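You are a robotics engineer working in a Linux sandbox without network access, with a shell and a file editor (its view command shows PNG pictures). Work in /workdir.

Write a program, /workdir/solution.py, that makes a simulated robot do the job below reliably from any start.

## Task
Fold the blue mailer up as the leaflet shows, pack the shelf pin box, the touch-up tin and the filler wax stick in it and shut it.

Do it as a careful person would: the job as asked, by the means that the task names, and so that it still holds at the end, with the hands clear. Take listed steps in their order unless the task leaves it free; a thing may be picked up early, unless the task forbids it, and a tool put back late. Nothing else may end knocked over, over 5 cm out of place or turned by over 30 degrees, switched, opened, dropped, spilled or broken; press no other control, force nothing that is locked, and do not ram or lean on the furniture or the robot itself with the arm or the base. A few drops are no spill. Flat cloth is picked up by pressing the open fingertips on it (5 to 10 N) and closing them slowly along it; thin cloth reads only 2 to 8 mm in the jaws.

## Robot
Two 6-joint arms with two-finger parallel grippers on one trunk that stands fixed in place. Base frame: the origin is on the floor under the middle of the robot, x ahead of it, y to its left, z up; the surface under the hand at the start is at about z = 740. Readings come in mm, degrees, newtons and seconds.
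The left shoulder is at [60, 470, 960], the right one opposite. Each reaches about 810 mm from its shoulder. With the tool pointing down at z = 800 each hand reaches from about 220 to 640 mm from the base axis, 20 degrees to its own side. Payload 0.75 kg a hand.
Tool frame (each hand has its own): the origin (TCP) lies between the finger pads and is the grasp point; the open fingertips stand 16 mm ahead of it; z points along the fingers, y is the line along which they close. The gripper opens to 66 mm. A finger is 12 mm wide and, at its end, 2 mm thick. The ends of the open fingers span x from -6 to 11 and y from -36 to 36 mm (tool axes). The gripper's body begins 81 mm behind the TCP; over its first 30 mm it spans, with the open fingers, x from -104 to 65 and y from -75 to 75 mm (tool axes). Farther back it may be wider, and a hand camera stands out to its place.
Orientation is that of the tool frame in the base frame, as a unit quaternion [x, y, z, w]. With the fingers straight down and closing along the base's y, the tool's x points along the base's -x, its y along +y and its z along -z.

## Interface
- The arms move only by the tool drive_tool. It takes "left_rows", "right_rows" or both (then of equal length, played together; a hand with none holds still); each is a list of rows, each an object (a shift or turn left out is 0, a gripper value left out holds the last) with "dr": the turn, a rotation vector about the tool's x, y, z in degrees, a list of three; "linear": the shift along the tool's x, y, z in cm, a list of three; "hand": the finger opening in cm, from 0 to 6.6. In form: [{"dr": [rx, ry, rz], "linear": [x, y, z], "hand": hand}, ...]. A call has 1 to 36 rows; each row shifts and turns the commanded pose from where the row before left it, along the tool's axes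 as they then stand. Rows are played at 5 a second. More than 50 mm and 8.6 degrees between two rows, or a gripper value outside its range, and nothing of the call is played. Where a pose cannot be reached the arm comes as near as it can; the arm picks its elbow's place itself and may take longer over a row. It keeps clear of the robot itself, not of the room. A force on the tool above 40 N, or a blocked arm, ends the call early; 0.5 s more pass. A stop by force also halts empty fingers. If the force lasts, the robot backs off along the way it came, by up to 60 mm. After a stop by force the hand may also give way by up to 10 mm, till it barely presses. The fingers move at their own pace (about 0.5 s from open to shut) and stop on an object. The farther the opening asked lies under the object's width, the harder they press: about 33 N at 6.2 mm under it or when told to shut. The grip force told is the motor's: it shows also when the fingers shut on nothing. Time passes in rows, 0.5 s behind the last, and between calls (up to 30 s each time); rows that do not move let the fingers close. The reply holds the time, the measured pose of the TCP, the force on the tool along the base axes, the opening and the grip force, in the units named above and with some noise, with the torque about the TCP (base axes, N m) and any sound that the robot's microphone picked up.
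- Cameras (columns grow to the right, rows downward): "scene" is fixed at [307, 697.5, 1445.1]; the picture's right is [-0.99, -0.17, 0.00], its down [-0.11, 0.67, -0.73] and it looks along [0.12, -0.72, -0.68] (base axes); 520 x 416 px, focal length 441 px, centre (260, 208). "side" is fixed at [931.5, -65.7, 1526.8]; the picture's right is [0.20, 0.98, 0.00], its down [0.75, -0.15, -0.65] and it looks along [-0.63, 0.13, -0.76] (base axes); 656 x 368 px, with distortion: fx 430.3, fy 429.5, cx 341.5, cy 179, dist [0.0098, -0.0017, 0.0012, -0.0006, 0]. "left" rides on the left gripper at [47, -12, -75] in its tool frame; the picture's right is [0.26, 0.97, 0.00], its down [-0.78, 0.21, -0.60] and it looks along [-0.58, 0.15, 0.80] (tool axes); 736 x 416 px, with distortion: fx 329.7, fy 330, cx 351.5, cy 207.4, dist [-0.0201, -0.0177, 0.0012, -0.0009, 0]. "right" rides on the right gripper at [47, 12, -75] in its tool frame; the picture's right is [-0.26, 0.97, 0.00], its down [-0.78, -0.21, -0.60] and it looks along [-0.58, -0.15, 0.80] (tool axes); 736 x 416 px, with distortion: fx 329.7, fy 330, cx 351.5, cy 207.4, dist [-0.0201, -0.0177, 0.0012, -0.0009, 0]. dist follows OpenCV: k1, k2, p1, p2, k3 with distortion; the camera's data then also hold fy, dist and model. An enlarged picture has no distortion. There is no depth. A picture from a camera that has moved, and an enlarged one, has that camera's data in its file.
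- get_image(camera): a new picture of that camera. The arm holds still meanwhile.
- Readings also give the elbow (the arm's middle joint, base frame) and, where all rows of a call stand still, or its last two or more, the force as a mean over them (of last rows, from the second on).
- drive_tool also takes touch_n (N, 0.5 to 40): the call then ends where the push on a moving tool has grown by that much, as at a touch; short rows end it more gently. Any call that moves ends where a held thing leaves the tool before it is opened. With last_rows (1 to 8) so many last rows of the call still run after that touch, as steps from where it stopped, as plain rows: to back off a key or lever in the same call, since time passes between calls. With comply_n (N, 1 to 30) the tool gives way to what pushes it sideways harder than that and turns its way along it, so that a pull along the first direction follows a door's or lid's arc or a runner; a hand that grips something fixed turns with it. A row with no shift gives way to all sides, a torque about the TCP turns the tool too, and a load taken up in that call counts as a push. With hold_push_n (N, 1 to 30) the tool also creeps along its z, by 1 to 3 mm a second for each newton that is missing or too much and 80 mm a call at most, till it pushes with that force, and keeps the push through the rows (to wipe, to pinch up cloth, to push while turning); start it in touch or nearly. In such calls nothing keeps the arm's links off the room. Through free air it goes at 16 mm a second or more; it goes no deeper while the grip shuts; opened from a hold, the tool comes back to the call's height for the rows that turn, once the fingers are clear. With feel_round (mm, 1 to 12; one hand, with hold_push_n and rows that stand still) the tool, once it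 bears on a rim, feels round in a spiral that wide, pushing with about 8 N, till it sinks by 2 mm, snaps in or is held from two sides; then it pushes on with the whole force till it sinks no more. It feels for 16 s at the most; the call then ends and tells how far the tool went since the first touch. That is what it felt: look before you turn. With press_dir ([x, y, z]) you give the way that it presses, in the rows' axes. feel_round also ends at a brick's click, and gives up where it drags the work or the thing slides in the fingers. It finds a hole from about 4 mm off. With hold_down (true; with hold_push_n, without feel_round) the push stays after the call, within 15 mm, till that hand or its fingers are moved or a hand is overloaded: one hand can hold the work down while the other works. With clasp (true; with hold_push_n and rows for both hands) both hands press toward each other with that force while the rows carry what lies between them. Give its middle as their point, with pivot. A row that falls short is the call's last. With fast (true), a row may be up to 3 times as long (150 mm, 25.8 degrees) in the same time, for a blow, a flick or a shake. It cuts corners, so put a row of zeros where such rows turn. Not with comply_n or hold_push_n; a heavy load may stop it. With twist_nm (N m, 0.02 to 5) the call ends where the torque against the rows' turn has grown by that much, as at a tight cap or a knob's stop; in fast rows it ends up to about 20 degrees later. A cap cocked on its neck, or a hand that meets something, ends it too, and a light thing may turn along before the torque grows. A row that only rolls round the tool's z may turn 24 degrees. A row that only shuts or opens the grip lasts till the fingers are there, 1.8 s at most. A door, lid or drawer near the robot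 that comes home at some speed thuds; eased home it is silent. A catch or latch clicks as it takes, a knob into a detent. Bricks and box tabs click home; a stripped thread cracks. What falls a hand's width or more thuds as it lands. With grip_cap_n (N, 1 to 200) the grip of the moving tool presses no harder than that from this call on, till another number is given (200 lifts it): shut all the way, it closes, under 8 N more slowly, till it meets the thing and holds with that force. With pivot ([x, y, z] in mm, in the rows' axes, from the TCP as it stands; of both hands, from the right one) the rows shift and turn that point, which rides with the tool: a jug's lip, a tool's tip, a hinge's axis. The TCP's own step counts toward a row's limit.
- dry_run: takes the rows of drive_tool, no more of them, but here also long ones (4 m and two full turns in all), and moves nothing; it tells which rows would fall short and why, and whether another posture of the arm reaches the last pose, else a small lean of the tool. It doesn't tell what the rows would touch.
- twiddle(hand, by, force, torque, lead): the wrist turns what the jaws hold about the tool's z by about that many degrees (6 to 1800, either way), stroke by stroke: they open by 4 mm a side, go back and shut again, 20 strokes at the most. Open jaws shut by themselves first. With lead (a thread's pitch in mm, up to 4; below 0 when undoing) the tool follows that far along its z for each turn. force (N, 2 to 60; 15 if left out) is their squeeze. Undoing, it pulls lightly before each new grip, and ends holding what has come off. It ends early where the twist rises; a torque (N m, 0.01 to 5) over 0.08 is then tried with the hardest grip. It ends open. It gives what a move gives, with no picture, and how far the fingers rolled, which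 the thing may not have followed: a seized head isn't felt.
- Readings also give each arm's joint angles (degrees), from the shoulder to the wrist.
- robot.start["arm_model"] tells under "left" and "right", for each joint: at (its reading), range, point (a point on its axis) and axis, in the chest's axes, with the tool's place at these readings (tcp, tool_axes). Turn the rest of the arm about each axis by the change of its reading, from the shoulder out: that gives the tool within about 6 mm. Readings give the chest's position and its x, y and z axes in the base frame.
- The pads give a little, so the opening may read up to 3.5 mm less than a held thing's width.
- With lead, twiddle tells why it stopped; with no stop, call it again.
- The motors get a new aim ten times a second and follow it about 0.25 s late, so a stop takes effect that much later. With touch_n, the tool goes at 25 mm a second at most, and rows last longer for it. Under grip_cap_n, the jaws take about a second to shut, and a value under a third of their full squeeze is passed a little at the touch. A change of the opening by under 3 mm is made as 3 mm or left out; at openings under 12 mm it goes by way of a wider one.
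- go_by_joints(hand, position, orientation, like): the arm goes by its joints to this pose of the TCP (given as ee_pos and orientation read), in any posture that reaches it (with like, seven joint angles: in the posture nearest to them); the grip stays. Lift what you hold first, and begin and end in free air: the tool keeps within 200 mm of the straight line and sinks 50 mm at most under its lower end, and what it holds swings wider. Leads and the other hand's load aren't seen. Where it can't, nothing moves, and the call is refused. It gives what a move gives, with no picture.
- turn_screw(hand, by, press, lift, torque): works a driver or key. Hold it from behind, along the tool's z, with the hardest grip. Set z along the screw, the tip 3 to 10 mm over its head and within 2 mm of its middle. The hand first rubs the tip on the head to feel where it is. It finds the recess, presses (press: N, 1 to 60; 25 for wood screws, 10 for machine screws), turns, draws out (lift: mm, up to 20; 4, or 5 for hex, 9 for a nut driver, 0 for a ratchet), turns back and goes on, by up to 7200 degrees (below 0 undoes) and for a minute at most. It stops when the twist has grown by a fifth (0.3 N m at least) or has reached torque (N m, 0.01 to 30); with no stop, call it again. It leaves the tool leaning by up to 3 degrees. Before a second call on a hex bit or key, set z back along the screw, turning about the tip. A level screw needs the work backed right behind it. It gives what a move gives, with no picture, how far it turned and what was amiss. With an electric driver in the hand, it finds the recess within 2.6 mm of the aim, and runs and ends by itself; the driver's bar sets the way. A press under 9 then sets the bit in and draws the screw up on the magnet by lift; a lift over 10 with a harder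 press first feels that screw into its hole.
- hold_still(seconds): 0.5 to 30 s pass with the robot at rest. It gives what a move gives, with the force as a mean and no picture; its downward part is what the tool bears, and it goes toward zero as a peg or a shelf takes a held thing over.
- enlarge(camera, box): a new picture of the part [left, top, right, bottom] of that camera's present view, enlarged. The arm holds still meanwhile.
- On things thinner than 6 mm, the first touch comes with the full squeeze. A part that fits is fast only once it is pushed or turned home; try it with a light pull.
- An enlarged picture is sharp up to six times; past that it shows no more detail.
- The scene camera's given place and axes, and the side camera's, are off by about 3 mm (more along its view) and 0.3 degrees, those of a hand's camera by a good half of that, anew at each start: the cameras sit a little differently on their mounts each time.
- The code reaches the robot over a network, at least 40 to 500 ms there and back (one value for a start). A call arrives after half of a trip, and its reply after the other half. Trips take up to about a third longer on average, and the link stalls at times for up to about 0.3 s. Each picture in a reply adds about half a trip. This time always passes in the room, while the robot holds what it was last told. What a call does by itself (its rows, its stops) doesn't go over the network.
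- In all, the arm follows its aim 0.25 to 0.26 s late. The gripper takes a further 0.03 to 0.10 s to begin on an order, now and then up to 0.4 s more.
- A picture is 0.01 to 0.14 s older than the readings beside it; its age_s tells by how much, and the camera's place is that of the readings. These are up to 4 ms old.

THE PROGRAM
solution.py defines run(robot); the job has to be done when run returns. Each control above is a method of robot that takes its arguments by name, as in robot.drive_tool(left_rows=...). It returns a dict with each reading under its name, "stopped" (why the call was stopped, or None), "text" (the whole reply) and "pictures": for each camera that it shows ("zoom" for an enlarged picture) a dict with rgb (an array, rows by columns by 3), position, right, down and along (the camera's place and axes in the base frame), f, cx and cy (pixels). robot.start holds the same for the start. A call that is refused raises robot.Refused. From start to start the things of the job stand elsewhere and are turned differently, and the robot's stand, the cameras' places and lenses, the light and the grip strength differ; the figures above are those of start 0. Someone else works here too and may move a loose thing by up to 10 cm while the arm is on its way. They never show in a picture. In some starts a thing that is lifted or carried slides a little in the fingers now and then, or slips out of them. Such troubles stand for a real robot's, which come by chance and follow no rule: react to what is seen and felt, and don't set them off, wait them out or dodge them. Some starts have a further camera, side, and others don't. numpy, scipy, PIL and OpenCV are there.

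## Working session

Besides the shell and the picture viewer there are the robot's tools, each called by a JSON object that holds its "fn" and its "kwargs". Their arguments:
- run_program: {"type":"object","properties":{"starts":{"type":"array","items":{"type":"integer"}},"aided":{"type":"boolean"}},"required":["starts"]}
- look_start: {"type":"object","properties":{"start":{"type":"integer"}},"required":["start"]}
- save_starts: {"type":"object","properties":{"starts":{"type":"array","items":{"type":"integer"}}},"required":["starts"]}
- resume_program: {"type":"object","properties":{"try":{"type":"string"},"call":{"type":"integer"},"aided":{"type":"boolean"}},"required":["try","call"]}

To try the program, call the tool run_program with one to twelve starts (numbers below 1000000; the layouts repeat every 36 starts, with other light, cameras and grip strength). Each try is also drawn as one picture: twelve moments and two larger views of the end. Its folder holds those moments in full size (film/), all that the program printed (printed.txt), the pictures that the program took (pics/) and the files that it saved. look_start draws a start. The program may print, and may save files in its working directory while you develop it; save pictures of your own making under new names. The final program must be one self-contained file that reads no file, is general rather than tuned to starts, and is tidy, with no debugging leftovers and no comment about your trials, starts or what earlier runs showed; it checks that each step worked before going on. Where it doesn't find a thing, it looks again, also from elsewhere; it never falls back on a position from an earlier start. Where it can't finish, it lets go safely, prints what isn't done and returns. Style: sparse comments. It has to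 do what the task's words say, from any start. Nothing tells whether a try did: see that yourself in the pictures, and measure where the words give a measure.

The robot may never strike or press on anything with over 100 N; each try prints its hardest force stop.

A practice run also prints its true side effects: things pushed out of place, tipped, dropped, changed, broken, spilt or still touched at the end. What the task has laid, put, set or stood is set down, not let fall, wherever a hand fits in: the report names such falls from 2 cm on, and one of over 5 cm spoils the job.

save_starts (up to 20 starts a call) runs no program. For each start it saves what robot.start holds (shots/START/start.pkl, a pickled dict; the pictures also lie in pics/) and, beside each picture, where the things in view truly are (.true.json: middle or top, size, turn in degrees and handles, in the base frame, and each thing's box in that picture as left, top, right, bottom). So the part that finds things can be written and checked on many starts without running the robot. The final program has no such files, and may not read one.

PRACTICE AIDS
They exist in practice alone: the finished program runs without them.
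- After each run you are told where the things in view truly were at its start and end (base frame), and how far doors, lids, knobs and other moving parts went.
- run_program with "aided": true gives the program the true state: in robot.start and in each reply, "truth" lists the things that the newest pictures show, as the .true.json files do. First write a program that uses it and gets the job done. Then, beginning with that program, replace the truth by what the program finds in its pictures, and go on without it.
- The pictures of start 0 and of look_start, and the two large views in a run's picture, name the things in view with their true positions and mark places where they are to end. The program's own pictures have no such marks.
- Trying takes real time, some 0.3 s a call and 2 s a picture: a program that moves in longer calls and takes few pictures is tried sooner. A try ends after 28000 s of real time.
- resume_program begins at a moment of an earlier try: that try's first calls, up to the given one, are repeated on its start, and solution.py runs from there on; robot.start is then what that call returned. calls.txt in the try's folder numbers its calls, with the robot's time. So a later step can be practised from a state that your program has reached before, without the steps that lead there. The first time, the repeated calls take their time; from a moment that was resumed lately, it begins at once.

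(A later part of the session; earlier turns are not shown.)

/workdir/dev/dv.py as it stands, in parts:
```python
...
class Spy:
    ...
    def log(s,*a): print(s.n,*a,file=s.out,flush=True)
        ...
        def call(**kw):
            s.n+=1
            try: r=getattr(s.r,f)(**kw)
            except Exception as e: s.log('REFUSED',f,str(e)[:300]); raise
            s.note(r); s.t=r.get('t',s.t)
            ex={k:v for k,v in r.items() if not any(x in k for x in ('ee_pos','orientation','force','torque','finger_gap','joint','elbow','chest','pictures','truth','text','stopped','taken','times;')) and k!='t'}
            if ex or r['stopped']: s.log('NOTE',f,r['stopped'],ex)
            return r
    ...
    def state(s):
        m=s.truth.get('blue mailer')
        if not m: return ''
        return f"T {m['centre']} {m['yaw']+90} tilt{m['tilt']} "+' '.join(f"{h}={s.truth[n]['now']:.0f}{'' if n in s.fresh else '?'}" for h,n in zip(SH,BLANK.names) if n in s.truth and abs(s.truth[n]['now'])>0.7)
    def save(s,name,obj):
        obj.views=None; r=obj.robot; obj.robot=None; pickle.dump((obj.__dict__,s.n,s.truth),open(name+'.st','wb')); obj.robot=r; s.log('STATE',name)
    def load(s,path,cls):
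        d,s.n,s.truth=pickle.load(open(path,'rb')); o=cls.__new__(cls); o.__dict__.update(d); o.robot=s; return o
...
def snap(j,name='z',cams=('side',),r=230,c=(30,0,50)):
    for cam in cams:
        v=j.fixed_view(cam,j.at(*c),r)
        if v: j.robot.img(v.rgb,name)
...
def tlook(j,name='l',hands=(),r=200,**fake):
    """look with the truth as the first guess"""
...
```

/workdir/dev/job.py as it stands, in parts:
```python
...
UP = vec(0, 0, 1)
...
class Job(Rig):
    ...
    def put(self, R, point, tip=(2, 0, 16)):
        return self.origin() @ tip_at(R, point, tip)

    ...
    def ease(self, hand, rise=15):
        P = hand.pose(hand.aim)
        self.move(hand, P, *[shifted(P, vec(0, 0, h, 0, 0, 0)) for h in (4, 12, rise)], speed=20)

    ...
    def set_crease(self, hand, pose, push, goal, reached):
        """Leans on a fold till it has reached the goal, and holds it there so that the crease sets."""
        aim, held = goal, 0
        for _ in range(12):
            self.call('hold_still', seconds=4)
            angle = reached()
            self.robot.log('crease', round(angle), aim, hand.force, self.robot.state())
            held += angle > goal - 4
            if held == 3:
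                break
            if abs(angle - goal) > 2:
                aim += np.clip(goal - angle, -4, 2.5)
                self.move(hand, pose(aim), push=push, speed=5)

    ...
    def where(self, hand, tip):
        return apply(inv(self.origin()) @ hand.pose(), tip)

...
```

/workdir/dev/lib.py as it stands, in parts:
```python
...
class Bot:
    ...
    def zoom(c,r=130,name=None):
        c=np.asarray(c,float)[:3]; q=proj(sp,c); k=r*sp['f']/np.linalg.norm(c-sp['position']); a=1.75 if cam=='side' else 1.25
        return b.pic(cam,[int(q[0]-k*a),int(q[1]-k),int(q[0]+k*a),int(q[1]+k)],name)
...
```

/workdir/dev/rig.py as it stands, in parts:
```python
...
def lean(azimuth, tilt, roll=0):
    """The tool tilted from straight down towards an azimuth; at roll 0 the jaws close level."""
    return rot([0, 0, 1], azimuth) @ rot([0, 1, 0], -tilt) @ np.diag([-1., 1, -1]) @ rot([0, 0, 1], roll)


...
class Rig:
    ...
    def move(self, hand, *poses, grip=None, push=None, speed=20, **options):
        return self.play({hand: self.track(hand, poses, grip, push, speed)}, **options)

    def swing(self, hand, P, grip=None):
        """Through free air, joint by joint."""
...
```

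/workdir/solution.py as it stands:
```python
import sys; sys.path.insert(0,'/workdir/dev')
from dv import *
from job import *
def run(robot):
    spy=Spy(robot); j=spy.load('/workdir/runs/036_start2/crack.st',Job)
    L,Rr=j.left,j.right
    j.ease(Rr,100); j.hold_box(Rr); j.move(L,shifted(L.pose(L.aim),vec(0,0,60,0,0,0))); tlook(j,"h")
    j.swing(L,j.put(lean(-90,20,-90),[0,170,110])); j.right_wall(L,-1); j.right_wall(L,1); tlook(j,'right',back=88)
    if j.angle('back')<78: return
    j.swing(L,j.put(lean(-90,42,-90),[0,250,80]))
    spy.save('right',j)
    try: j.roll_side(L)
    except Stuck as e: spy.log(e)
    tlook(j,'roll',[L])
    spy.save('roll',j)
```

```bash
cd /workdir; cat dev/fake.py dev/off.py dev/r.sh dev/sheet.py; python3 dev/fake.py | tail -8
```

```text
"""kinematic dry run of solution.py: python3 dev/fake.py"""
import sys,os,runpy,traceback; sys.path.insert(0,'/workdir/dev'); os.makedirs('/tmp/fk',exist_ok=True); os.chdir('/tmp/fk')
import rig,job,dv
from rig import *
class R:
    start={}; Refused=Exception
ext={}
PN=['f+','f-','rail','body','block','cam','wrist','fore','upper','foot']
worst={}
def sep(A,B):
    n=np.vstack([A[1],-B[1],unit(B[0].mean(0)-A[0].mean(0))])
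    return ((B[0]@n.T).min(0)-(A[0]@n.T).max(0)).max()
def hull(X): return X,ConvexHull(X).equations[:,:3]
BH=hull(BENCH)
def check(j,h):
    A=[hull(X) for X in h.parts()[:8]]; B=[hull(X) for X in j.other(h).parts()[:8]]
    st=[f for f in traceback.extract_stack() if f.filename.endswith(('job.py','solution.py'))]
    key=' '.join(f'{f.name}:{f.lineno}' for f in st[-2:])
    def note(d,what,lim):
        if d<lim and d<worst.get((key,what[-5:]=='bench'),(1e9,))[0]: worst[key,what[-5:]=='bench']=(round(d),h.name,what)
    for a,X in zip(PN,A):
        note(sep(X,BH),a+'/bench',15)
        if a[0]!='f' or a=='fore': note(X[0][:,2].min()-740,a+'/table',12)
        for b,Y in zip(PN,B):
            if norm(X[0].mean(0)-Y[0].mean(0))<350: note(sep(X,Y),a+'/'+b,20)
def play(self,tracks,**o):
    for h,steps in tracks.items():
        for q,p,g in steps:
            e=ext.setdefault(h.name,[q.copy(),q.copy(),0]); e[0]=np.minimum(e[0],q); e[1]=np.maximum(e[1],q); e[2]=max(e[2],abs(q-h.aim).max())
            h.command=h.lead(q,p); h.q=q; h.grip=h.gap=g
            check(self,h)
    return {'stopped':None,'text':''}
rig.Rig.play=play; rig.Rig.fixed_view=lambda *a:None; rig.Rig.call=lambda *a,**k:{'stopped':None,'text':''}
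class F: share=1; sd=np.zeros(30); matched=expected=np.ones(17)*20
job.Job.look=lambda *a,**k:F
dv.Spy.log=lambda *a:None; dv.Spy.save=lambda *a:None; dv.shot=lambda *a,**k:None; dv.FAKE.append(1)
oj=rig.Hand.joints
def joints(s,P,near=None):
    q=oj(s,P,near)
    if q is None: s.bad=(s.arm.solve(inv(s.base(s.errors))@P,near),P[:3,3])
    return q
rig.Hand.joints=joints
try: runpy.run_path('/workdir/solution.py')['run'](R())
except Exception as e:
    tb=traceback.extract_tb(e.__traceback__); print('FAIL',repr(e))
    for f in tb[1:]:
        if 'rig.py' not in f.filename: print('  ',os.path.basename(f.filename),f.lineno,f.line[:130])
    t=e.__traceback__
    while t.tb_next: t=t.tb_next
    h=t.tb_frame.f_locals.get('hand')
    if h is not None and hasattr(h,'bad'): print(h.bad)
for k,e in ext.items(): print(k,e[0].round(),e[1].round(),'step',round(e[2],1))
for k,v in worst.items(): print('CLOSE',k[0],v)
import sys; sys.path.insert(0,'/workdir/dev')
import pickle
from job import *
np.set_printoptions(precision=1,suppress=True,linewidth=200)
def offline(path='/workdir/runs/009_start2/drag.st',box=None):
    d,n,t=pickle.load(open(path,'rb')); o=Job.__new__(Job); o.__dict__.update(d)
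    if box is not None: o.box=np.array(box,float)
    return o
def _samples():
    out=[]
    for o,eq in zip(BLANK.outline,BLANK.sides):
        lo,hi=o.min(0),o.max(0); g=np.stack(np.meshgrid(np.arange(lo[0],hi[0],3),np.arange(lo[1],hi[1],3)),-1).reshape(-1,2)
        g=g[(g@eq[:,:2].T+eq[:,2]).max(1)<=0]
        e=np.vstack([np.linspace(o[k-1],o[k],int(norm(o[k]-o[k-1])/2)+2) for k in range(len(o))]); g=np.vstack([g,e])
        out.append(np.vstack([np.c_[g,np.zeros(len(g))],np.c_[g,np.full(len(g),3.)]]))
    return out
SAMP=_samples(); PN=['f+','f-','rail','body','block','cam']
def A(**kw):
    a=FLAT.copy(); sh=[''.join(w[0] for w in n.split()) if ' ' in n else n for n in BLANK.names]
    for k,v in kw.items():
        for i,n in enumerate(sh):
            if n==k or (n[1:]==k and n[0] in 'lr' and n!='lid'): a[i]=v
    return a
def clear(P,gap,angles,lim=6,x=345,other=None):
    """P: tool pose in blank axes"""
    F=BLANK.frames(vec(0,0,0,0),angles); res=[]
    for pn,X in zip(PN,gripper_parts(gap)):
        W=apply(P,X); eq=ConvexHull(W).equations
        if W[:,2].min()<lim: res.append((pn,'table',W[:,2].min()))
        for n,M,S in zip(BLANK.names,F,SAMP):
            d=(apply(M,S)@eq[:,:3].T+eq[:,3]).max(1).min()
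            if d<lim: res.append((pn,n,d))
        D=np.vstack([np.linspace(a,b,8) for a in W for b in W])
        d=np.maximum(D[:,0]+x-172,D[:,2]-93).min()
        if d<lim+6: res.append((pn,'bench',d))
        if other is not None:
            for qn,Y in zip(PN,gripper_parts(other[1])):
                V=apply(other[0],Y); e2=ConvexHull(V).equations; D2=np.vstack([np.linspace(a,b,8) for a in V for b in V])
                d=min((D@e2[:,:3].T+e2[:,3]).max(1).min(),(D2@eq[:,:3].T+eq[:,3]).max(1).min())
                if d<lim+14: res.append((pn,'other '+qn,d))
    return '; '.join(f'{a}/{b} {d:.0f}' for a,b,d in res)
#!/bin/bash
d=$(ls -d /workdir/runs/$1* | tail -1); cat $d/log.txt; tail -5 $d/printed.txt
import sys,glob,os
from PIL import Image, ImageDraw
run=sorted(glob.glob('/workdir/runs/%s*'%sys.argv[1]))[-1]; pat=sys.argv[2] if len(sys.argv)>2 else 'p*.png'; cols=int(sys.argv[3]) if len(sys.argv)>3 else 3; w=int(sys.argv[4]) if len(sys.argv)>4 else 520
fs=sorted(f for p in pat.split(',') for f in glob.glob(run+'/'+p)); ims=[Image.open(f).convert('RGB') for f in fs]
h=max(int(i.height*w/i.width) for i in ims)
W=Image.new('RGB',(cols*w,h*((len(ims)+cols-1)//cols)))
for k,(f,i) in enumerate(zip(fs,ims)):
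    i=i.resize((w,int(i.height*w/i.width)),Image.LANCZOS); ImageDraw.Draw(i).text((3,2),os.path.basename(f)[:-4],fill=(255,255,0)); W.paste(i,((k%cols)*w,(k//cols)*h))
W.save('/tmp/a.png'); print(run,len(ims),W.size)
left [ 12.  14.  90. -10.  25. -76.] [ 57.  36. 132.  95.  57.  59.] step 10.8
CLOSE run:8 right_wall:260 (14, 'left', 'rail/cam')
CLOSE run:8 right_wall:261 (14, 'left', 'rail/cam')
CLOSE run:8 right_wall:263 (13, 'left', 'rail/cam')
CLOSE run:8 right_wall:265 (13, 'left', 'rail/cam')
CLOSE run:8 right_wall:266 (15, 'left', 'rail/cam')
CLOSE run:12 roll_side:290 (19, 'left', 'rail/wrist')
CLOSE roll_side:293 withdraw:80 (16, 'right', 'cam/rail')
```

{"fn": "resume_program", "kwargs": {"try": "036_start2", "call": 191, "aided": true}}

```text
start 2: the program ran to its end; ended at 505 s after 45 calls; force stops 0; side effects: sp box left side is still touched; sp box left inner is still touched; picture: runs/040_start2/film.png
truly, at the start (base frame, mm): blue mailer middle [355.0, 51.0, 741.0], turned -98.0 degrees; shelf pin box middle [428.0, 408.0, 749.0], turned -58.0 degrees; blue mailer inside top [359.0, 51.0, 743.0], turned -98.0 degrees; touch-up tin middle [602.0, 251.0, 749.0], turned -122.0 degrees; filler wax stick middle [445.0, -258.0, 748.0], turned -22.0 degrees; blue mailer right outer wall middle [338.0, -71.0, 741.0], turned to -0.0 degrees (shut 90.0, open 0.0); blue mailer right wall top middle [333.0, -105.0, 741.0], turned to 0.0 degrees (shut 90.0, open 0.0); blue mailer right back ear middle [421.0, -73.0, 741.0], turned to 0.0 degrees (shut 90.0, open 0.0); blue mailer right front ear middle [257.0, -50.0, 741.0], turned to -0.0 degrees (shut 90.0, open 0.0); blue mailer right inner wall middle [328.0, -138.0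, 741.0], turned to 0.0 degrees (shut 90.0, open 0.0); blue mailer left inner wall middle [381.0, 241.0, 741.0], turned to 0.0 degrees (shut 90.0, open 0.0); blue mailer back wall middle [439.0, 40.0, 741.0], turned to -0.0 degrees (shut 90.0, open 0.0); blue mailer left wall top middle [376.0, 208.0, 741.0], turned to 0.0 degrees (shut 90.0, open 0.0); blue mailer front wall middle [271.0, 63.0, 741.0], turned to 0.0 degrees (shut 90.0, open 0.0); blue mailer right lid wing middle [506.0, -75.0, 741.0], turned to 0.0 degrees (shut 90.0, open 0.0); blue mailer left outer wall middle [372.0, 174.0, 741.0], turned to -0.0 degrees (shut 90.0, open 0.0)
truly, at the end (base frame, mm): blue mailer middle [340.0, 3.0, 742.0], turned -95.0 degrees; shelf pin box middle [428.0, 408.0, 749.0], turned -58.0 degrees; blue mailer inside top [344.0, 3.0, 743.0], turned -95.0 degrees; touch-up tin middle [602.0, 251.0, 749.0], turned -122.0 degrees; filler wax stick middle [445.0, -258.0, 748.0], turned -22.0 degrees; blue mailer left inner wall middle [347.0, 82.0, 774.0], turned to 72.9 degrees (shut 90.0, open 0.0); blue mailer left outer wall middle [348.0, 97.0, 772.0], turned to 89.0 degrees (shut 90.0, open 0.0); blue mailer left wall top middle [348.0, 94.0, 803.0], turned to 90.7 degrees (shut 90.0, open 0.0); blue mailer left back ear middle [381.0, 90.0, 773.0], turned to 89.3 degrees (shut 90.0, open 0.0); blue mailer left front ear middle [317.0, 96.0, 771.0], turned to 89.4 degrees (shut 90.0, open 0.0); blue mailer back wall middle [396.0, -2.0, 772.0], turned to 84.6 degrees (shut 90.0, open 0.0); blue mailer front wall middle [285.0, 8.0, 772.0], turned to 88.4 degrees (shut 90.0, open 0.0); blue mailer right lid wing middle [434.0, -110.0, 830.0], turned to 0.5 degrees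 (shut 90.0, open 0.0); blue mailer left lid wing middle [450.0, 97.0, 835.0], turned to 14.8 degrees (shut 90.0, open 0.0); blue mailer right front ear middle [269.0, -104.0, 770.0], turned to -15.6 degrees (shut 90.0, open 0.0); blue mailer right back ear middle [393.0, -115.0, 770.0], turned to -16.3 degrees (shut 90.0, open 0.0)
truly, parts that move: blue mailer right outer wall turns from 90 (shut) to 0 (open) degrees: -0 at the start, -0 to -0 on the way, 0 at the end; blue mailer right wall top turns from 90 (shut) to 0 (open) degrees: 0 at the start, 0 to 0.1 on the way, 0.1 at the end; blue mailer right back ear turns from 90 (shut) to 0 (open) degrees: 0 at the start, -16.3 to 0 on the way, -16.3 at the end; blue mailer right front ear turns from 90 (shut) to 0 (open) degrees: -0 at the start, -15.6 to -0 on the way, -15.6 at the end; blue mailer right inner wall turns from 90 (shut) to 0 (open) degrees: 0 at the start, 0 to 0 on the way, 0 at the end; blue mailer left inner wall turns from 90 (shut) to 0 (open) degrees: 0 at the start, -0.5 to 72.9 on the way, 72.9 at the end; blue mailer back wall turns from 90 (shut) to 0 (open) degrees: -0 at the start, -0 to 90.3 on the way, 84.6 at the end; blue mailer left wall top turns from 90 (shut) to 0 (open) degrees: 0 at the start, 0 to 94.7 on the way, 90.7 at the end
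```

```bash
cd /workdir; dev/r.sh 040; python3 dev/sheet.py 040 'p*side.png' 3 520
```

```text
199 LOOK h [341.7   6.8 740.   -4.6] 0.91 T [341.0, 4.0, 741.0] -5.0 tilt0 front=88 back=70 lid=-52 lfe=94 lbe=93 lw=15? lt=10 rfe=-16 rbe=-16
203 on ear [-32.4  90.1  43.7] 3.3 [ 1.8 -1.4  6.1] T [341.0, 4.0, 741.0] -5.0 tilt0 front=88 back=70 lid=-52? lfe=91 lbe=93 lw=15? lt=10 rfe=-16 rbe=-16
204 drawn [-20.3  88.6  34.8] 4.2 [-9.1  8.   7.1] T [341.0, 4.0, 741.0] -5.0 tilt0 front=93 back=70 lid=-52? lfe=93 lbe=93 lw=15? lt=10 rfe=-16 rbe=-16
209 on ear [30.5 90.3 42.8] 3.3 [ 0.1 -0.7  6.3] T [341.0, 4.0, 741.0] -5.0 tilt0 front=88 back=71 lid=-52? lfe=93 lbe=90 lw=15 lt=10 rfe=-16 rbe=-16
210 drawn [14.5 91.  31. ] 3.5 [ 4.6 -2.7  1.4] T [341.0, 4.0, 741.0] -5.0 tilt0 front=88 back=90 lid=-52? lfe=93 lbe=90 lw=15 lt=10 rfe=-16 rbe=-16
214 LOOK right [341.8   6.8 740.   -4.6] 0.91 T [341.0, 4.0, 741.0] -5.0 tilt0 front=88 back=83 lid=-52 lfe=93 lbe=90 lw=15 lt=10? rfe=-16 rbe=-16
215 STATE right
218 roll (85, 52, 30, 108) 47.3 [-6.   6.4  1.9] T [341.0, 4.0, 741.0] -5.0 tilt0 front=88 back=82 lid=-52? lfe=93 lbe=90 lw=15 lo=90 lt=33 li=8 rfe=-16 rbe=-16
219 roll (90, 82, 24, 104) 62.0 [-4.3  5.9  3.6] T [341.0, 4.0, 741.0] -5.0 tilt0 front=88 back=82 lid=-52? lfe=93 lbe=91 lw=15 lo=90 lt=65 li=12 rfe=-16 rbe=-16
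220 roll (90, 95, 20, 101) 59.0 [-5.5  6.4  3. ] T [341.0, 4.0, 741.0] -5.0 tilt0 front=88 back=82 lid=-52? lfe=93 lbe=91 lw=15 lo=90 lt=78 li=12 rfe=-16 rbe=-16
221 roll (90, 110, 16, 97) 52.1 [-4.6  7.   3.5] T [341.0, 4.0, 741.0] -5.0 tilt0 front=88 back=83 lid=-52? lfe=93 lbe=91 lw=15 lo=90 lt=87 li=17 rfe=-16 rbe=-16
225 roll (90, 120, 12, 96) 47.1 [-6.1  6.9  4. ] T [341.0, 3.0, 741.0] -5.0 tilt0 front=88 back=84 lid=-52? lfe=93 lbe=93 lw=15 lo=90 lt=91 li=24 rfe=-16 rbe=-16
226 roll (90, 135, 9, 95) 40.0 [-4.4  5.7  4.1] T [340.0, 0.0, 741.0] -5.0 tilt0 front=88 back=84 lid=-52? lfe=93 lbe=92 lw=15 lo=90 lt=92 li=38 rfe=-16 rbe=-16
227 roll (90, 150, 6, 95) 28.8 [-4.3  5.9  3.5] T [340.0, -2.0, 741.0] -5.0 tilt0 front=88 back=85 lid=-52? lfe=92 lbe=89 lw=15 lo=89 lt=95 li=55 rfe=-16 rbe=-16
228 roll (90, 162, 4, 95) 21.1 [-5.   6.3  2.4] T [339.0, 0.0, 741.0] -5.0 tilt0 front=88 back=85 lid=-52? lfe=89 lbe=90 lw=15 lo=89 lt=94 li=68 rfe=-16 rbe=-16
229 roll (90, 172, 2, 95) 19.8 [-4.6  5.5  3. ] T [339.0, 2.0, 741.0] -5.0 tilt0 front=88 back=85 lid=-52? lfe=89 lbe=89 lw=15 lo=89 lt=93 li=70 rfe=-16 rbe=-16
230 roll (90, 180, 0, 95) 19.6 [-4.7  6.5  4.5] T [339.0, 3.0, 742.0] -5.0 tilt0 front=88 back=85 lid=-52? lfe=89 lbe=89 lw=15 lo=89 lt=92 li=71 rfe=-16 rbe=-16
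233 squeeze 19.1 [-3.4  6.6  4.2]  T [340.0, 3.0, 742.0] -5.0 tilt0 front=88 back=85 lid=-52? lfe=89 lbe=89 lw=15 lo=89 lt=91 li=73 rfe=-16 rbe=-16
233 not home
236 LOOK roll [341.1   5.7 740.   -5.2] 0.91 T [340.0, 3.0, 742.0] -5.0 tilt0 front=88 back=85 lid=-52? lfe=89 lbe=89 lw=15 lo=89 lt=91 li=73 rfe=-16 rbe=-16
236 STATE roll
/workdir/runs/040_start2 3 (1560, 295)
```

View /tmp/a.png

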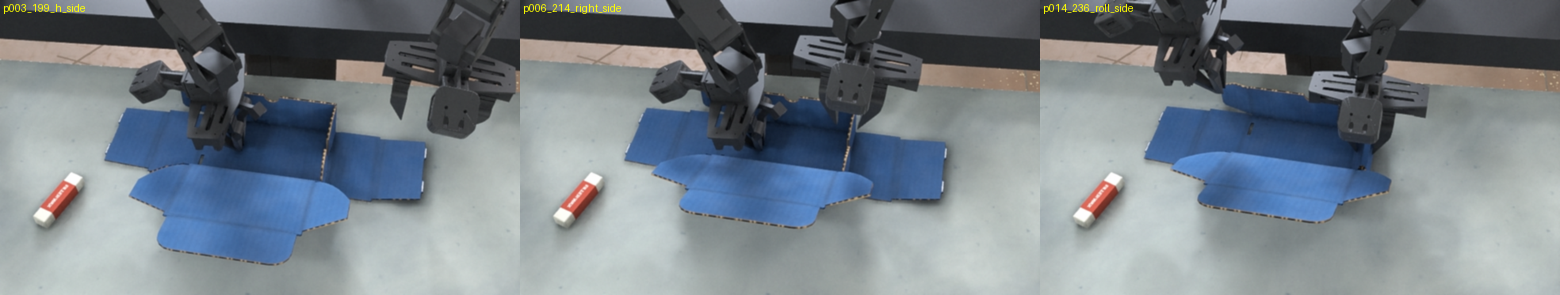

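```bash
cd /workdir; ls runs/040_start2 runs/040_start2/pics | head -60; python3 dev/sheet.py 040 'p*roll_left.png,p*roll_scene.png,p*down*.png' 2 760; python3 - <<'E'
import pickle
d=pickle.load(open('/workdir/runs/040_start2/roll.st','rb'))
for k in ('left inner','left top','left outer','blue mailer','left back ear','back','inside'): print(d[2].get(k))
E
```

```text
runs/040_start2:
calls.txt
film
film.png
log.txt
p002_199_h_scene.png
p003_199_h_side.png
p005_214_right_scene.png
p006_214_right_side.png
p007_222_over.png
p008_223_over.png
p009_231_down.png
p010_232_down.png
p012_236_roll_left.png
p013_236_roll_scene.png
p014_236_roll_side.png
pics
printed.txt
right.st
roll.st
solution.py
v001_h.pkl
v004_right.pkl
v011_roll.pkl

runs/040_start2/pics:
237_zoom.json
237_zoom.png
244_zoom.json
244_zoom.png
245_zoom.json
245_zoom.png
260_zoom.json
260_zoom.png
261_zoom.json
261_zoom.png
270_zoom.json
270_zoom.png
271_zoom.json
271_zoom.png
279_zoom.json
279_zoom.png
280_zoom.json
280_zoom.png
282_left.json
282_left.png
283_zoom.json
283_zoom.png
284_zoom.json
284_zoom.png
/workdir/runs/040_start2 4 (1520, 1216)Traceback (most recent call last):
  File "<stdin>", line 2, in <module>
ModuleNotFoundError: No module named 'rig'
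```

View /tmp/a.png

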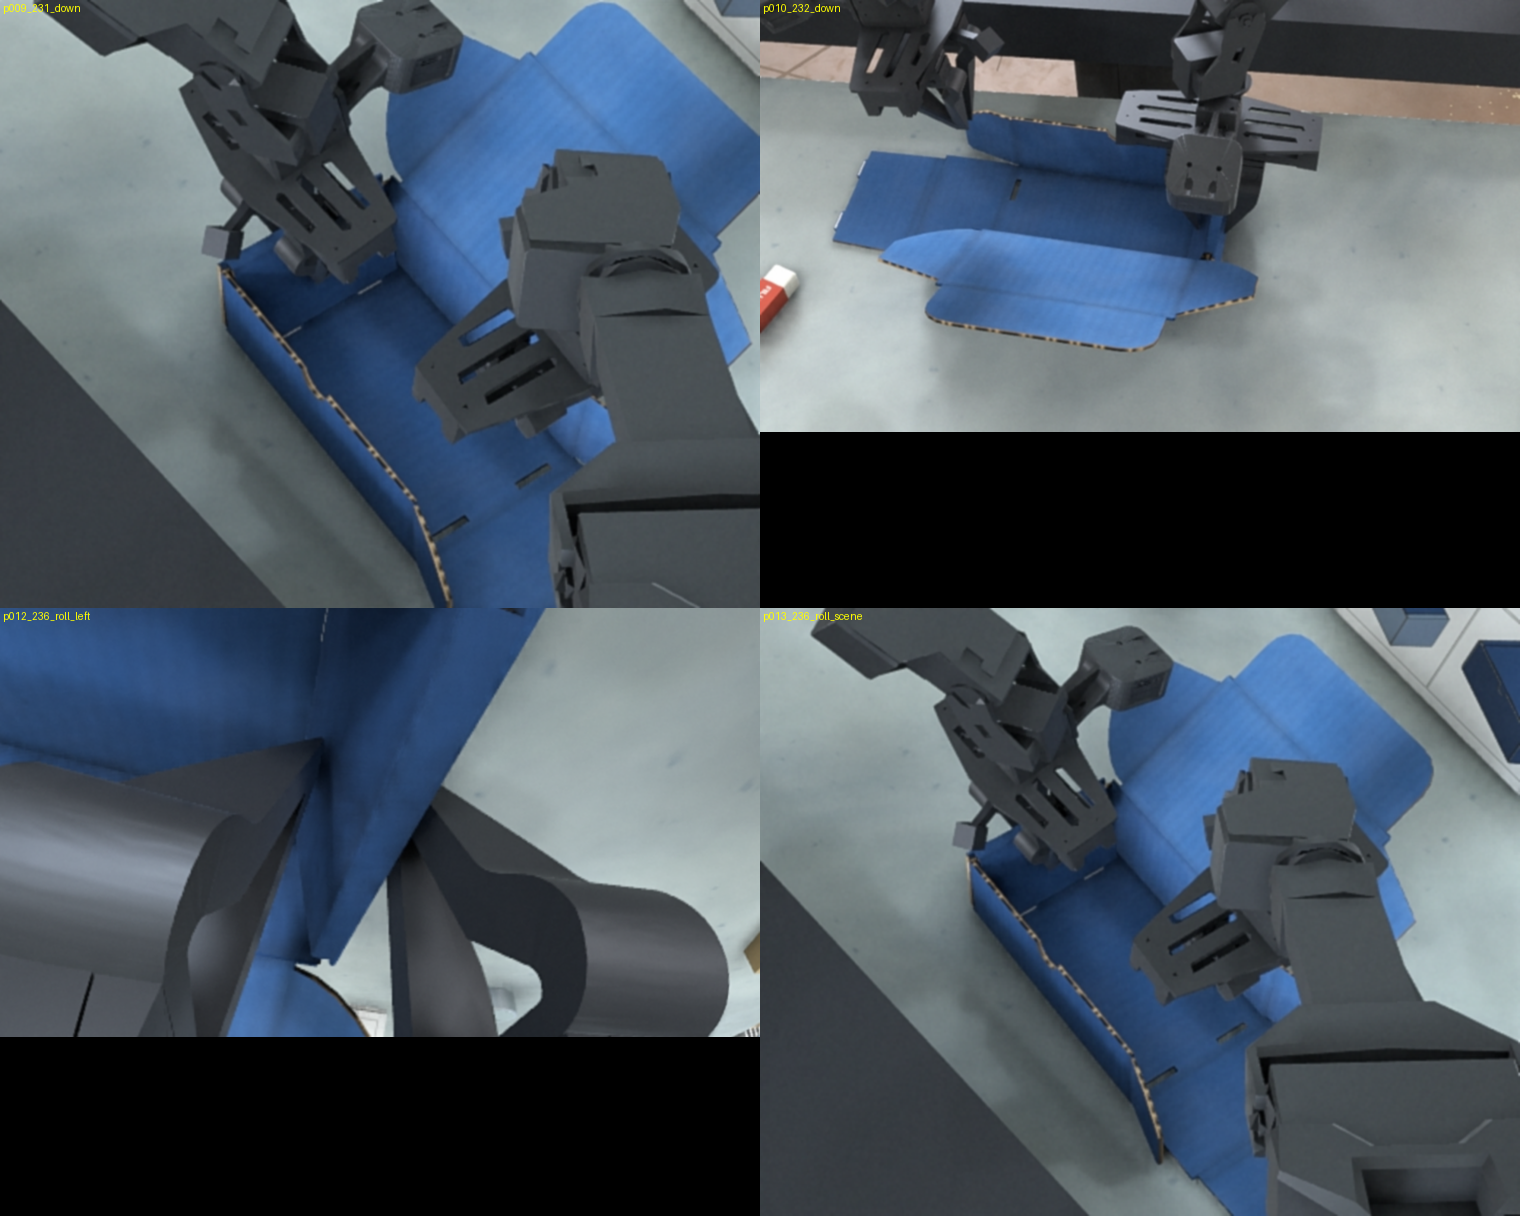

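```bash
cd /workdir; tail -4 runs/040_start2/calls.txt | cut -c1-200
cat > solution.py <<'E'
import sys; sys.path.insert(0,'/workdir/dev')
from dv import *
from job import *
def run(robot):
    spy=Spy(robot); j=spy.load('/workdir/runs/040_start2/roll.st',Job)
    L,Rr=j.left,j.right
    s=1
    def at(gap,w,tilt=0,out=95):
        R=rot([0,1,0],-10)@lean(-90*s,tilt,-90*s)
        return j.put(R,[2,s*out,w],(2,s*gap/2,16))
    def say(n,r): spy.log(n,L.gap,r.get('left_gripper_force'),j.where(L,(2,-L.gap/2,16)),L.force,j.heard,spy.state())
    say('a',j.move(L,*[at(28,18)]*2,grip=28))
    say('b',j.move(L,at(30,6),grip=30,speed=5))
    say('c',j.move(L,at(22,6),at(16,6),*[at(12,6)]*4,grip=0))
    say('d',j.call('hold_still',seconds=3))
    if L.gap>13:
        for k in range(3):
            say('e',j.move(L,at(L.gap,6,8),speed=6))
            say('f',j.move(L,at(L.gap,6,-5),speed=6))
    j.snap('sq')
    if L.gap<13:
        say('open',j.move(L,*[at(10,6)]*3,grip=30))
        say('up',j.move(L,at(10,100)))
        tlook(j,'done',[L])
        spy.save('left',j)
E
python3 dev/fake.py | tail -3
```

```text
233 505.0 s drive_tool
234 505.1 s get_image
235 505.2 s enlarge
236 505.4 s enlarge
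left [ 55.  27.  92. -10.  43.  55.] [56. 39. 95. -8. 56. 59.] step 2.8
```

{"fn": "resume_program", "kwargs": {"try": "040_start2", "call": 236, "aided": true}}

```text
start 2: the program ran to its end; ended at 517 s after 11 calls; force stops 0; side effects: none; picture: runs/041_start2/film.png
truly, at the start (base frame, mm): blue mailer middle [355.0, 51.0, 741.0], turned -98.0 degrees; shelf pin box middle [428.0, 408.0, 749.0], turned -58.0 degrees; blue mailer inside top [359.0, 51.0, 743.0], turned -98.0 degrees; touch-up tin middle [602.0, 251.0, 749.0], turned -122.0 degrees; filler wax stick middle [445.0, -258.0, 748.0], turned -22.0 degrees; blue mailer right outer wall middle [338.0, -71.0, 741.0], turned to -0.0 degrees (shut 90.0, open 0.0); blue mailer right wall top middle [333.0, -105.0, 741.0], turned to 0.0 degrees (shut 90.0, open 0.0); blue mailer right back ear middle [421.0, -73.0, 741.0], turned to 0.0 degrees (shut 90.0, open 0.0); blue mailer right front ear middle [257.0, -50.0, 741.0], turned to -0.0 degrees (shut 90.0, open 0.0); blue mailer right inner wall middle [328.0, -138.0, 741.0], turned to 0.0 degrees (shut 90.0, open 0.0); blue mailer left inner wall middle [381.0, 241.0, 741.0], turned to 0.0 degrees (shut 90.0, open 0.0); blue mailer back wall middle [439.0, 40.0, 741.0], turned to -0.0 degrees (shut 90.0, open 0.0); blue mailer left wall top middle [376.0, 208.0, 741.0], turned to 0.0 degrees (shut 90.0, open 0.0); blue mailer front wall middle [271.0, 63.0, 741.0], turned to 0.0 degrees (shut 90.0, open 0.0); blue mailer right lid wing middle [506.0, -75.0, 741.0], turned to 0.0 degrees (shut 90.0, open 0.0); blue mailer left outer wall middle [372.0, 174.0, 741.0], turned to -0.0 degrees (shut 90.0, open 0.0)
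truly, at the end (base frame, mm): blue mailer middle [338.0, 0.0, 741.0], turned -96.0 degrees; shelf pin box middle [428.0, 408.0, 749.0], turned -58.0 degrees; blue mailer inside top [342.0, 0.0, 743.0], turned -96.0 degrees; touch-up tin middle [602.0, 251.0, 749.0], turned -122.0 degrees; filler wax stick middle [445.0, -258.0, 748.0], turned -22.0 degrees; blue mailer left wall top middle [348.0, 90.0, 804.0], turned to 69.6 degrees (shut 90.0, open 0.0); blue mailer left inner wall middle [347.0, 86.0, 775.0], turned to 109.0 degrees (shut 90.0, open 0.0); blue mailer left outer wall middle [348.0, 93.0, 772.0], turned to 89.8 degrees (shut 90.0, open 0.0); blue mailer left back ear middle [381.0, 87.0, 773.0], turned to 89.5 degrees (shut 90.0, open 0.0); blue mailer left front ear middle [317.0, 93.0, 771.0], turned to 89.5 degrees (shut 90.0, open 0.0); blue mailer left lid wing middle [453.0, 93.0, 833.0], turned to 14.8 degrees (shut 90.0, open 0.0); blue mailer right lid wing middle [435.0, -114.0, 828.0], turned to 0.5 degrees (shut 90.0, open 0.0); blue mailer right back ear middle [391.0, -118.0, 770.0], turned to -16.3 degrees (shut 90.0, open 0.0); blue mailer right front ear middle [266.0, -106.0, 770.0], turned to -15.5 degrees (shut 90.0, open 0.0); blue mailer right outer wall middle [326.0, -123.0, 742.0], turned to 0.0 degrees (shut 90.0, open 0.0); blue mailer front wall middle [284.0, 6.0, 772.0], turned to 88.3 degrees (shut 90.0, open 0.0)
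truly, parts that move: blue mailer right outer wall turns from 90 (shut) to 0 (open) degrees: -0 at the start, -0 to -0 on the way, 0 at the end; blue mailer right wall top turns from 90 (shut) to 0 (open) degrees: 0 at the start, 0 to 0.1 on the way, 0.1 at the end; blue mailer right back ear turns from 90 (shut) to 0 (open) degrees: 0 at the start, -16.3 to 0 on the way, -16.3 at the end; blue mailer right front ear turns from 90 (shut) to 0 (open) degrees: -0 at the start, -15.6 to -0 on the way, -15.5 at the end; blue mailer right inner wall turns from 90 (shut) to 0 (open) degrees: 0 at the start, 0 to 0 on the way, 0 at the end; blue mailer left inner wall turns from 90 (shut) to 0 (open) degrees: 0 at the start, -0.5 to 109.8 on the way, 109 at the end; blue mailer back wall turns from 90 (shut) to 0 (open) degrees: -0 at the start, -0 to 90.3 on the way, 82.8 at the end; blue mailer left wall top turns from 90 (shut) to 0 (open) degrees: 0 at the start, 0 to 94.7 on the way, 69.6 at the end
```

```bash
cd /workdir; dev/r.sh 041
```

```text
237 a 28.4 1.2 [ 1.1 66.3 19.7] [-4.1  5.5  3.3]  T [339.0, 0.0, 742.0] -5.0 tilt0 front=88 back=84 lid=-52? lfe=89 lbe=89 lw=15 lo=89 lt=88 li=70 rfe=-16 rbe=-16
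238 b 28.6 0.8 [ 4.  62.2  9.4] [-0.3  2.7  3.2]  T [340.0, -2.0, 741.0] -5.0 tilt0 front=88 back=84 lid=-52? lfe=89 lbe=89 lw=15 lo=89 lt=90 li=70 rfe=-16 rbe=-16
239 c 8.4 24.3 [ 2.1 82.6  9.2] [ 4.2 -7.  -0.7]  T [338.0, -1.0, 742.0] -6.0 tilt0 front=88 back=83 lid=-52? lfe=90 lbe=90 lw=15 lo=90 lt=70 li=110 rfe=-16 rbe=-16
240 d 8.4 24.7 [ 2.  83.4  9.1] [ 3.  -5.3 -2. ]  T [338.0, 0.0, 742.0] -6.0 tilt0 front=88 back=83 lid=-52? lfe=90 lbe=90 lw=15 lo=90 lt=70 li=110 rfe=-16 rbe=-16
243 open 30.4 0.1 [ 1.3 74.4  8. ] [ 3.9 -4.3 -2.5]  T [338.0, 0.0, 741.0] -6.0 tilt0 front=88 back=83 lid=-52? lfe=90 lbe=90 lw=15 lo=90 lt=70 li=109 rfe=-16 rbe=-16
244 up 30.4 0.0 [ 0.9 75.  97.8] [-2.2  1.7 -5. ]  T [338.0, 0.0, 741.0] -6.0 tilt0 front=88 back=83? lid=-52? lfe=90 lbe=90 lw=15 lo=90 lt=70 li=109 rfe=-16 rbe=-16
247 LOOK done [339.7   2.6 740.   -5.9] 0.89 T [338.0, 0.0, 741.0] -6.0 tilt0 front=88 back=83? lid=-52? lfe=90 lbe=90 lw=15 lo=90 lt=70 li=109 rfe=-16 rbe=-16
247 STATE left
```

```bash
cd /workdir
cat > solution.py <<'E'
import sys; sys.path.insert(0,'/workdir/dev')
from dv import *
from job import *
def run(robot):
    spy=Spy(robot); j=spy.load('/workdir/runs/041_start2/left.st',Job)
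    L,Rr=j.left,j.right
    s=1
    R=lean(-90*s,0,0)
    def at(w): return j.put(R,[0,s*88,w])
    def say(n,r): spy.log(n,L.gap,j.where(L,(2,0,16)),L.force,j.heard,spy.state())
    j.swing(L,at(100),50)
    say('a',j.move(L,at(70),speed=10))
    for f in (5,12,20,28):
        say(f,j.move(L,at(65),push=-f*UP,speed=5))
        say('h',j.call('hold_still',seconds=1))
    j.ease(L,60)
    tlook(j,'done',[L])
    spy.save('left',j)
E
python3 dev/fake.py | tail -3
```

```text
left [ 53.  28.  81.  -8.  56. -43.] [55. 35. 91.  1. 69. 49.] step 6.5
```

{"fn": "resume_program", "kwargs": {"try": "041_start2", "call": 247, "aided": true}}

```text
start 2: the program ran to its end; ended at 535 s after 14 calls; force stops 0; side effects: none; picture: runs/042_start2/film.png
truly, at the start (base frame, mm): blue mailer middle [355.0, 51.0, 741.0], turned -98.0 degrees; shelf pin box middle [428.0, 408.0, 749.0], turned -58.0 degrees; blue mailer inside top [359.0, 51.0, 743.0], turned -98.0 degrees; touch-up tin middle [602.0, 251.0, 749.0], turned -122.0 degrees; filler wax stick middle [445.0, -258.0, 748.0], turned -22.0 degrees; blue mailer right outer wall middle [338.0, -71.0, 741.0], turned to -0.0 degrees (shut 90.0, open 0.0); blue mailer right wall top middle [333.0, -105.0, 741.0], turned to 0.0 degrees (shut 90.0, open 0.0); blue mailer right back ear middle [421.0, -73.0, 741.0], turned to 0.0 degrees (shut 90.0, open 0.0); blue mailer right front ear middle [257.0, -50.0, 741.0], turned to -0.0 degrees (shut 90.0, open 0.0); blue mailer right inner wall middle [328.0, -138.0, 741.0], turned to 0.0 degrees (shut 90.0, open 0.0); blue mailer left inner wall middle [381.0, 241.0, 741.0], turned to 0.0 degrees (shut 90.0, open 0.0); blue mailer back wall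 middle [439.0, 40.0, 741.0], turned to -0.0 degrees (shut 90.0, open 0.0); blue mailer left wall top middle [376.0, 208.0, 741.0], turned to 0.0 degrees (shut 90.0, open 0.0); blue mailer front wall middle [271.0, 63.0, 741.0], turned to 0.0 degrees (shut 90.0, open 0.0); blue mailer right lid wing middle [506.0, -75.0, 741.0], turned to 0.0 degrees (shut 90.0, open 0.0); blue mailer left outer wall middle [372.0, 174.0, 741.0], turned to -0.0 degrees (shut 90.0, open 0.0)
truly, at the end (base frame, mm): blue mailer middle [338.0, 0.0, 741.0], turned -96.0 degrees; shelf pin box middle [428.0, 408.0, 749.0], turned -58.0 degrees; blue mailer inside top [342.0, 0.0, 743.0], turned -96.0 degrees; touch-up tin middle [602.0, 251.0, 749.0], turned -122.0 degrees; filler wax stick middle [445.0, -258.0, 748.0], turned -22.0 degrees; blue mailer left wall top middle [348.0, 90.0, 804.0], turned to 69.8 degrees (shut 90.0, open 0.0); blue mailer left inner wall middle [347.0, 86.0, 775.0], turned to 108.5 degrees (shut 90.0, open 0.0); blue mailer left outer wall middle [348.0, 93.0, 772.0], turned to 89.8 degrees (shut 90.0, open 0.0); blue mailer left back ear middle [382.0, 87.0, 773.0], turned to 89.5 degrees (shut 90.0, open 0.0); blue mailer right lid wing middle [435.0, -114.0, 828.0], turned to 0.5 degrees (shut 90.0, open 0.0); blue mailer left lid wing middle [454.0, 93.0, 833.0], turned to 14.8 degrees (shut 90.0, open 0.0); blue mailer right back ear middle [391.0, -118.0, 770.0], turned to -16.3 degrees (shut 90.0, open 0.0); blue mailer right front ear middle [266.0, -106.0, 770.0], turned to -15.5 degrees (shut 90.0, open 0.0); blue mailer right outer wall middle [326.0, -123.0, 742.0], turned to 0.0 degrees (shut 90.0, open 0.0); blue mailer right wall top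 middle [323.0, -157.0, 742.0], turned to 0.1 degrees (shut 90.0, open 0.0); blue mailer lid middle [446.0, -10.0, 828.0], turned to -53.5 degrees (shut 90.0, open 0.0)
truly, parts that move: blue mailer right outer wall turns from 90 (shut) to 0 (open) degrees: -0 at the start, -0 to -0 on the way, 0 at the end; blue mailer right wall top turns from 90 (shut) to 0 (open) degrees: 0 at the start, 0 to 0.1 on the way, 0.1 at the end; blue mailer right back ear turns from 90 (shut) to 0 (open) degrees: 0 at the start, -16.3 to 0 on the way, -16.3 at the end; blue mailer right front ear turns from 90 (shut) to 0 (open) degrees: -0 at the start, -15.6 to -0 on the way, -15.5 at the end; blue mailer right inner wall turns from 90 (shut) to 0 (open) degrees: 0 at the start, 0 to 0 on the way, 0 at the end; blue mailer left inner wall turns from 90 (shut) to 0 (open) degrees: 0 at the start, 0 to 109.8 on the way, 108.5 at the end; blue mailer back wall turns from 90 (shut) to 0 (open) degrees: -0 at the start, -0 to 84.6 on the way, 82.6 at the end; blue mailer left wall top turns from 90 (shut) to 0 (open) degrees: 0 at the start, 0 to 90.7 on the way, 69.8 at the end
```

```bash
cd /workdir; dev/r.sh 042
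```

```text
249 a 50.4 [-1.1 87.7 69.9] [ 1.3 -0.9  3.7]  T [338.0, 0.0, 741.0] -6.0 tilt0 front=88 back=83 lid=-52? lfe=90 lbe=90 lw=15 lo=90 lt=70 li=109 rfe=-16 rbe=-16
250 5 49.9 [-1.9 88.8 64.4] [ 1.7 -2.3 12.9]  T [338.0, 0.0, 741.0] -6.0 tilt0 front=88 back=83 lid=-52? lfe=90 lbe=90 lw=15 lo=90 lt=70 li=109 rfe=-16 rbe=-16
251 h 49.9 [-1.7 88.8 64.4] [-0.7 -2.  15.2]  T [338.0, 0.0, 741.0] -6.0 tilt0 front=88 back=83 lid=-52? lfe=90 lbe=90 lw=15 lo=90 lt=70 li=109 rfe=-16 rbe=-16
252 12 49.7 [-1.5 88.9 64.2] [-0.2 -3.2 21.6]  T [338.0, 0.0, 741.0] -6.0 tilt0 front=88 back=83 lid=-52? lfe=90 lbe=90 lw=15 lo=90 lt=70 li=109 rfe=-16 rbe=-16
253 h 49.7 [-1.5 89.  64.2] [ 0.1 -2.9 22.6]  T [338.0, 0.0, 741.0] -6.0 tilt0 front=88 back=83 lid=-52? lfe=90 lbe=90 lw=15 lo=90 lt=70 li=108 rfe=-16 rbe=-16
254 20 49.7 [-1.5 89.1 64.2] [ 4.9 -5.8 32.4]  T [338.0, 0.0, 741.0] -6.0 tilt0 front=88 back=83 lid=-52? lfe=90 lbe=90 lw=15 lo=90 lt=70 li=108 rfe=-16 rbe=-16
255 h 49.7 [-1.5 89.2 64.2] [ 5.4 -6.  32.6]  T [338.0, 0.0, 741.0] -6.0 tilt0 front=88 back=83 lid=-52? lfe=90 lbe=90 lw=15 lo=90 lt=70 li=108 rfe=-16 rbe=-16
256 28 49.7 [-1.5 89.2 64.1] [ 3.5 -3.6 37.2]  T [338.0, 0.0, 742.0] -6.0 tilt0 front=88 back=83 lid=-52? lfe=90 lbe=90 lw=15 lo=90 lt=70 li=108 rfe=-16 rbe=-16
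257 h 49.7 [-1.6 89.2 64.1] [ 3.3 -3.1 35.3]  T [338.0, 0.0, 742.0] -6.0 tilt0 front=88 back=83 lid=-52? lfe=90 lbe=90 lw=15 lo=90 lt=70 li=108 rfe=-16 rbe=-16
261 LOOK done [339.4   2.9 740.   -5.8] 0.9 T [338.0, 0.0, 741.0] -6.0 tilt0 front=88? back=83? lid=-54 lfe=90? lbe=90 lw=15 lo=90 lt=70 li=108 rfe=-16 rbe=-16
261 STATE left
```

```bash
cd /workdir; ls runs/042_start2/*.png; python3 - <<'E'
from PIL import Image
import glob
a=Image.open(glob.glob('/workdir/runs/042_start2/p*done_left.png')[0]); b=Image.open(sorted(glob.glob('/workdir/runs/042_start2/pics/*zoom.png'))[-2]); c=Image.open(sorted(glob.glob('/workdir/runs/042_start2/pics/*zoom.png'))[-1]);print(a.size,b.size,c.size)
W=Image.new('RGB',(1500,900)); W.paste(a,(0,0)); W.paste(b,(740,0)); W.paste(c,(0,420)); W.save('/tmp/a.png')
E
cd dev; python3 - <<'E'
import pickle, rig
d=pickle.load(open('/workdir/runs/042_start2/left.st','rb'))
for k in ('left inner','left top','left outer','blue mailer','left back ear','back','inside'): print(d[2].get(k))
E
```

```text
runs/042_start2/film.png
runs/042_start2/p002_261_done_left.png
runs/042_start2/p003_261_done_scene.png
runs/042_start2/p004_261_done_side.png
(736, 416) (520, 416) (656, 373)
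{'name': 'blue mailer left inner wall', 'centre': [347.0, 86.0, 775.0], 'handles': [[347.0, 85.0, 753.0]], 'moves': 'turns', 'axis': [0.99, -0.1, 0.0], 'pivot': [347.0, 87.0, 805.0], 'now': 108.5, 'shut_open': [90.0, 0.0]}
{'name': 'blue mailer left wall top', 'centre': [348.0, 90.0, 804.0], 'moves': 'turns', 'axis': [0.99, -0.1, 0.0], 'pivot': [348.0, 93.0, 803.0], 'now': 69.8, 'shut_open': [90.0, 0.0]}
{'name': 'blue mailer left outer wall', 'centre': [348.0, 93.0, 772.0], 'moves': 'turns', 'axis': [0.99, -0.1, 0.0], 'pivot': [348.0, 93.0, 741.0], 'now': 89.8, 'shut_open': [90.0, 0.0]}
{'name': 'blue mailer', 'centre': [338.0, 0.0, 741.0], 'size': [186.0, 108.0, 3.0], 'yaw': -96.0, 'tilt': 0, 'foot_top_z': [740.0, 743.0]}
{'name': 'blue mailer left back ear', 'centre': [382.0, 87.0, 773.0], 'handles': [[363.0, 89.0, 772.0]], 'moves': 'turns', 'axis': [0.13, -0.01, 0.99], 'pivot': [405.0, 84.0, 772.0], 'now': 89.5, 'shut_open': [90.0, 0.0]}
{'name': 'blue mailer back wall', 'centre': [396.0, -5.0, 772.0], 'moves': 'turns', 'axis': [-0.1, -0.99, 0.0], 'pivot': [392.0, -5.0, 742.0], 'now': 82.6, 'shut_open': [90.0, 0.0]}
{'name': 'blue mailer inside', 'top': [342.0, 0.0, 743.0], 'size': [142.0, 81.0], 'yaw': -96.0}
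```

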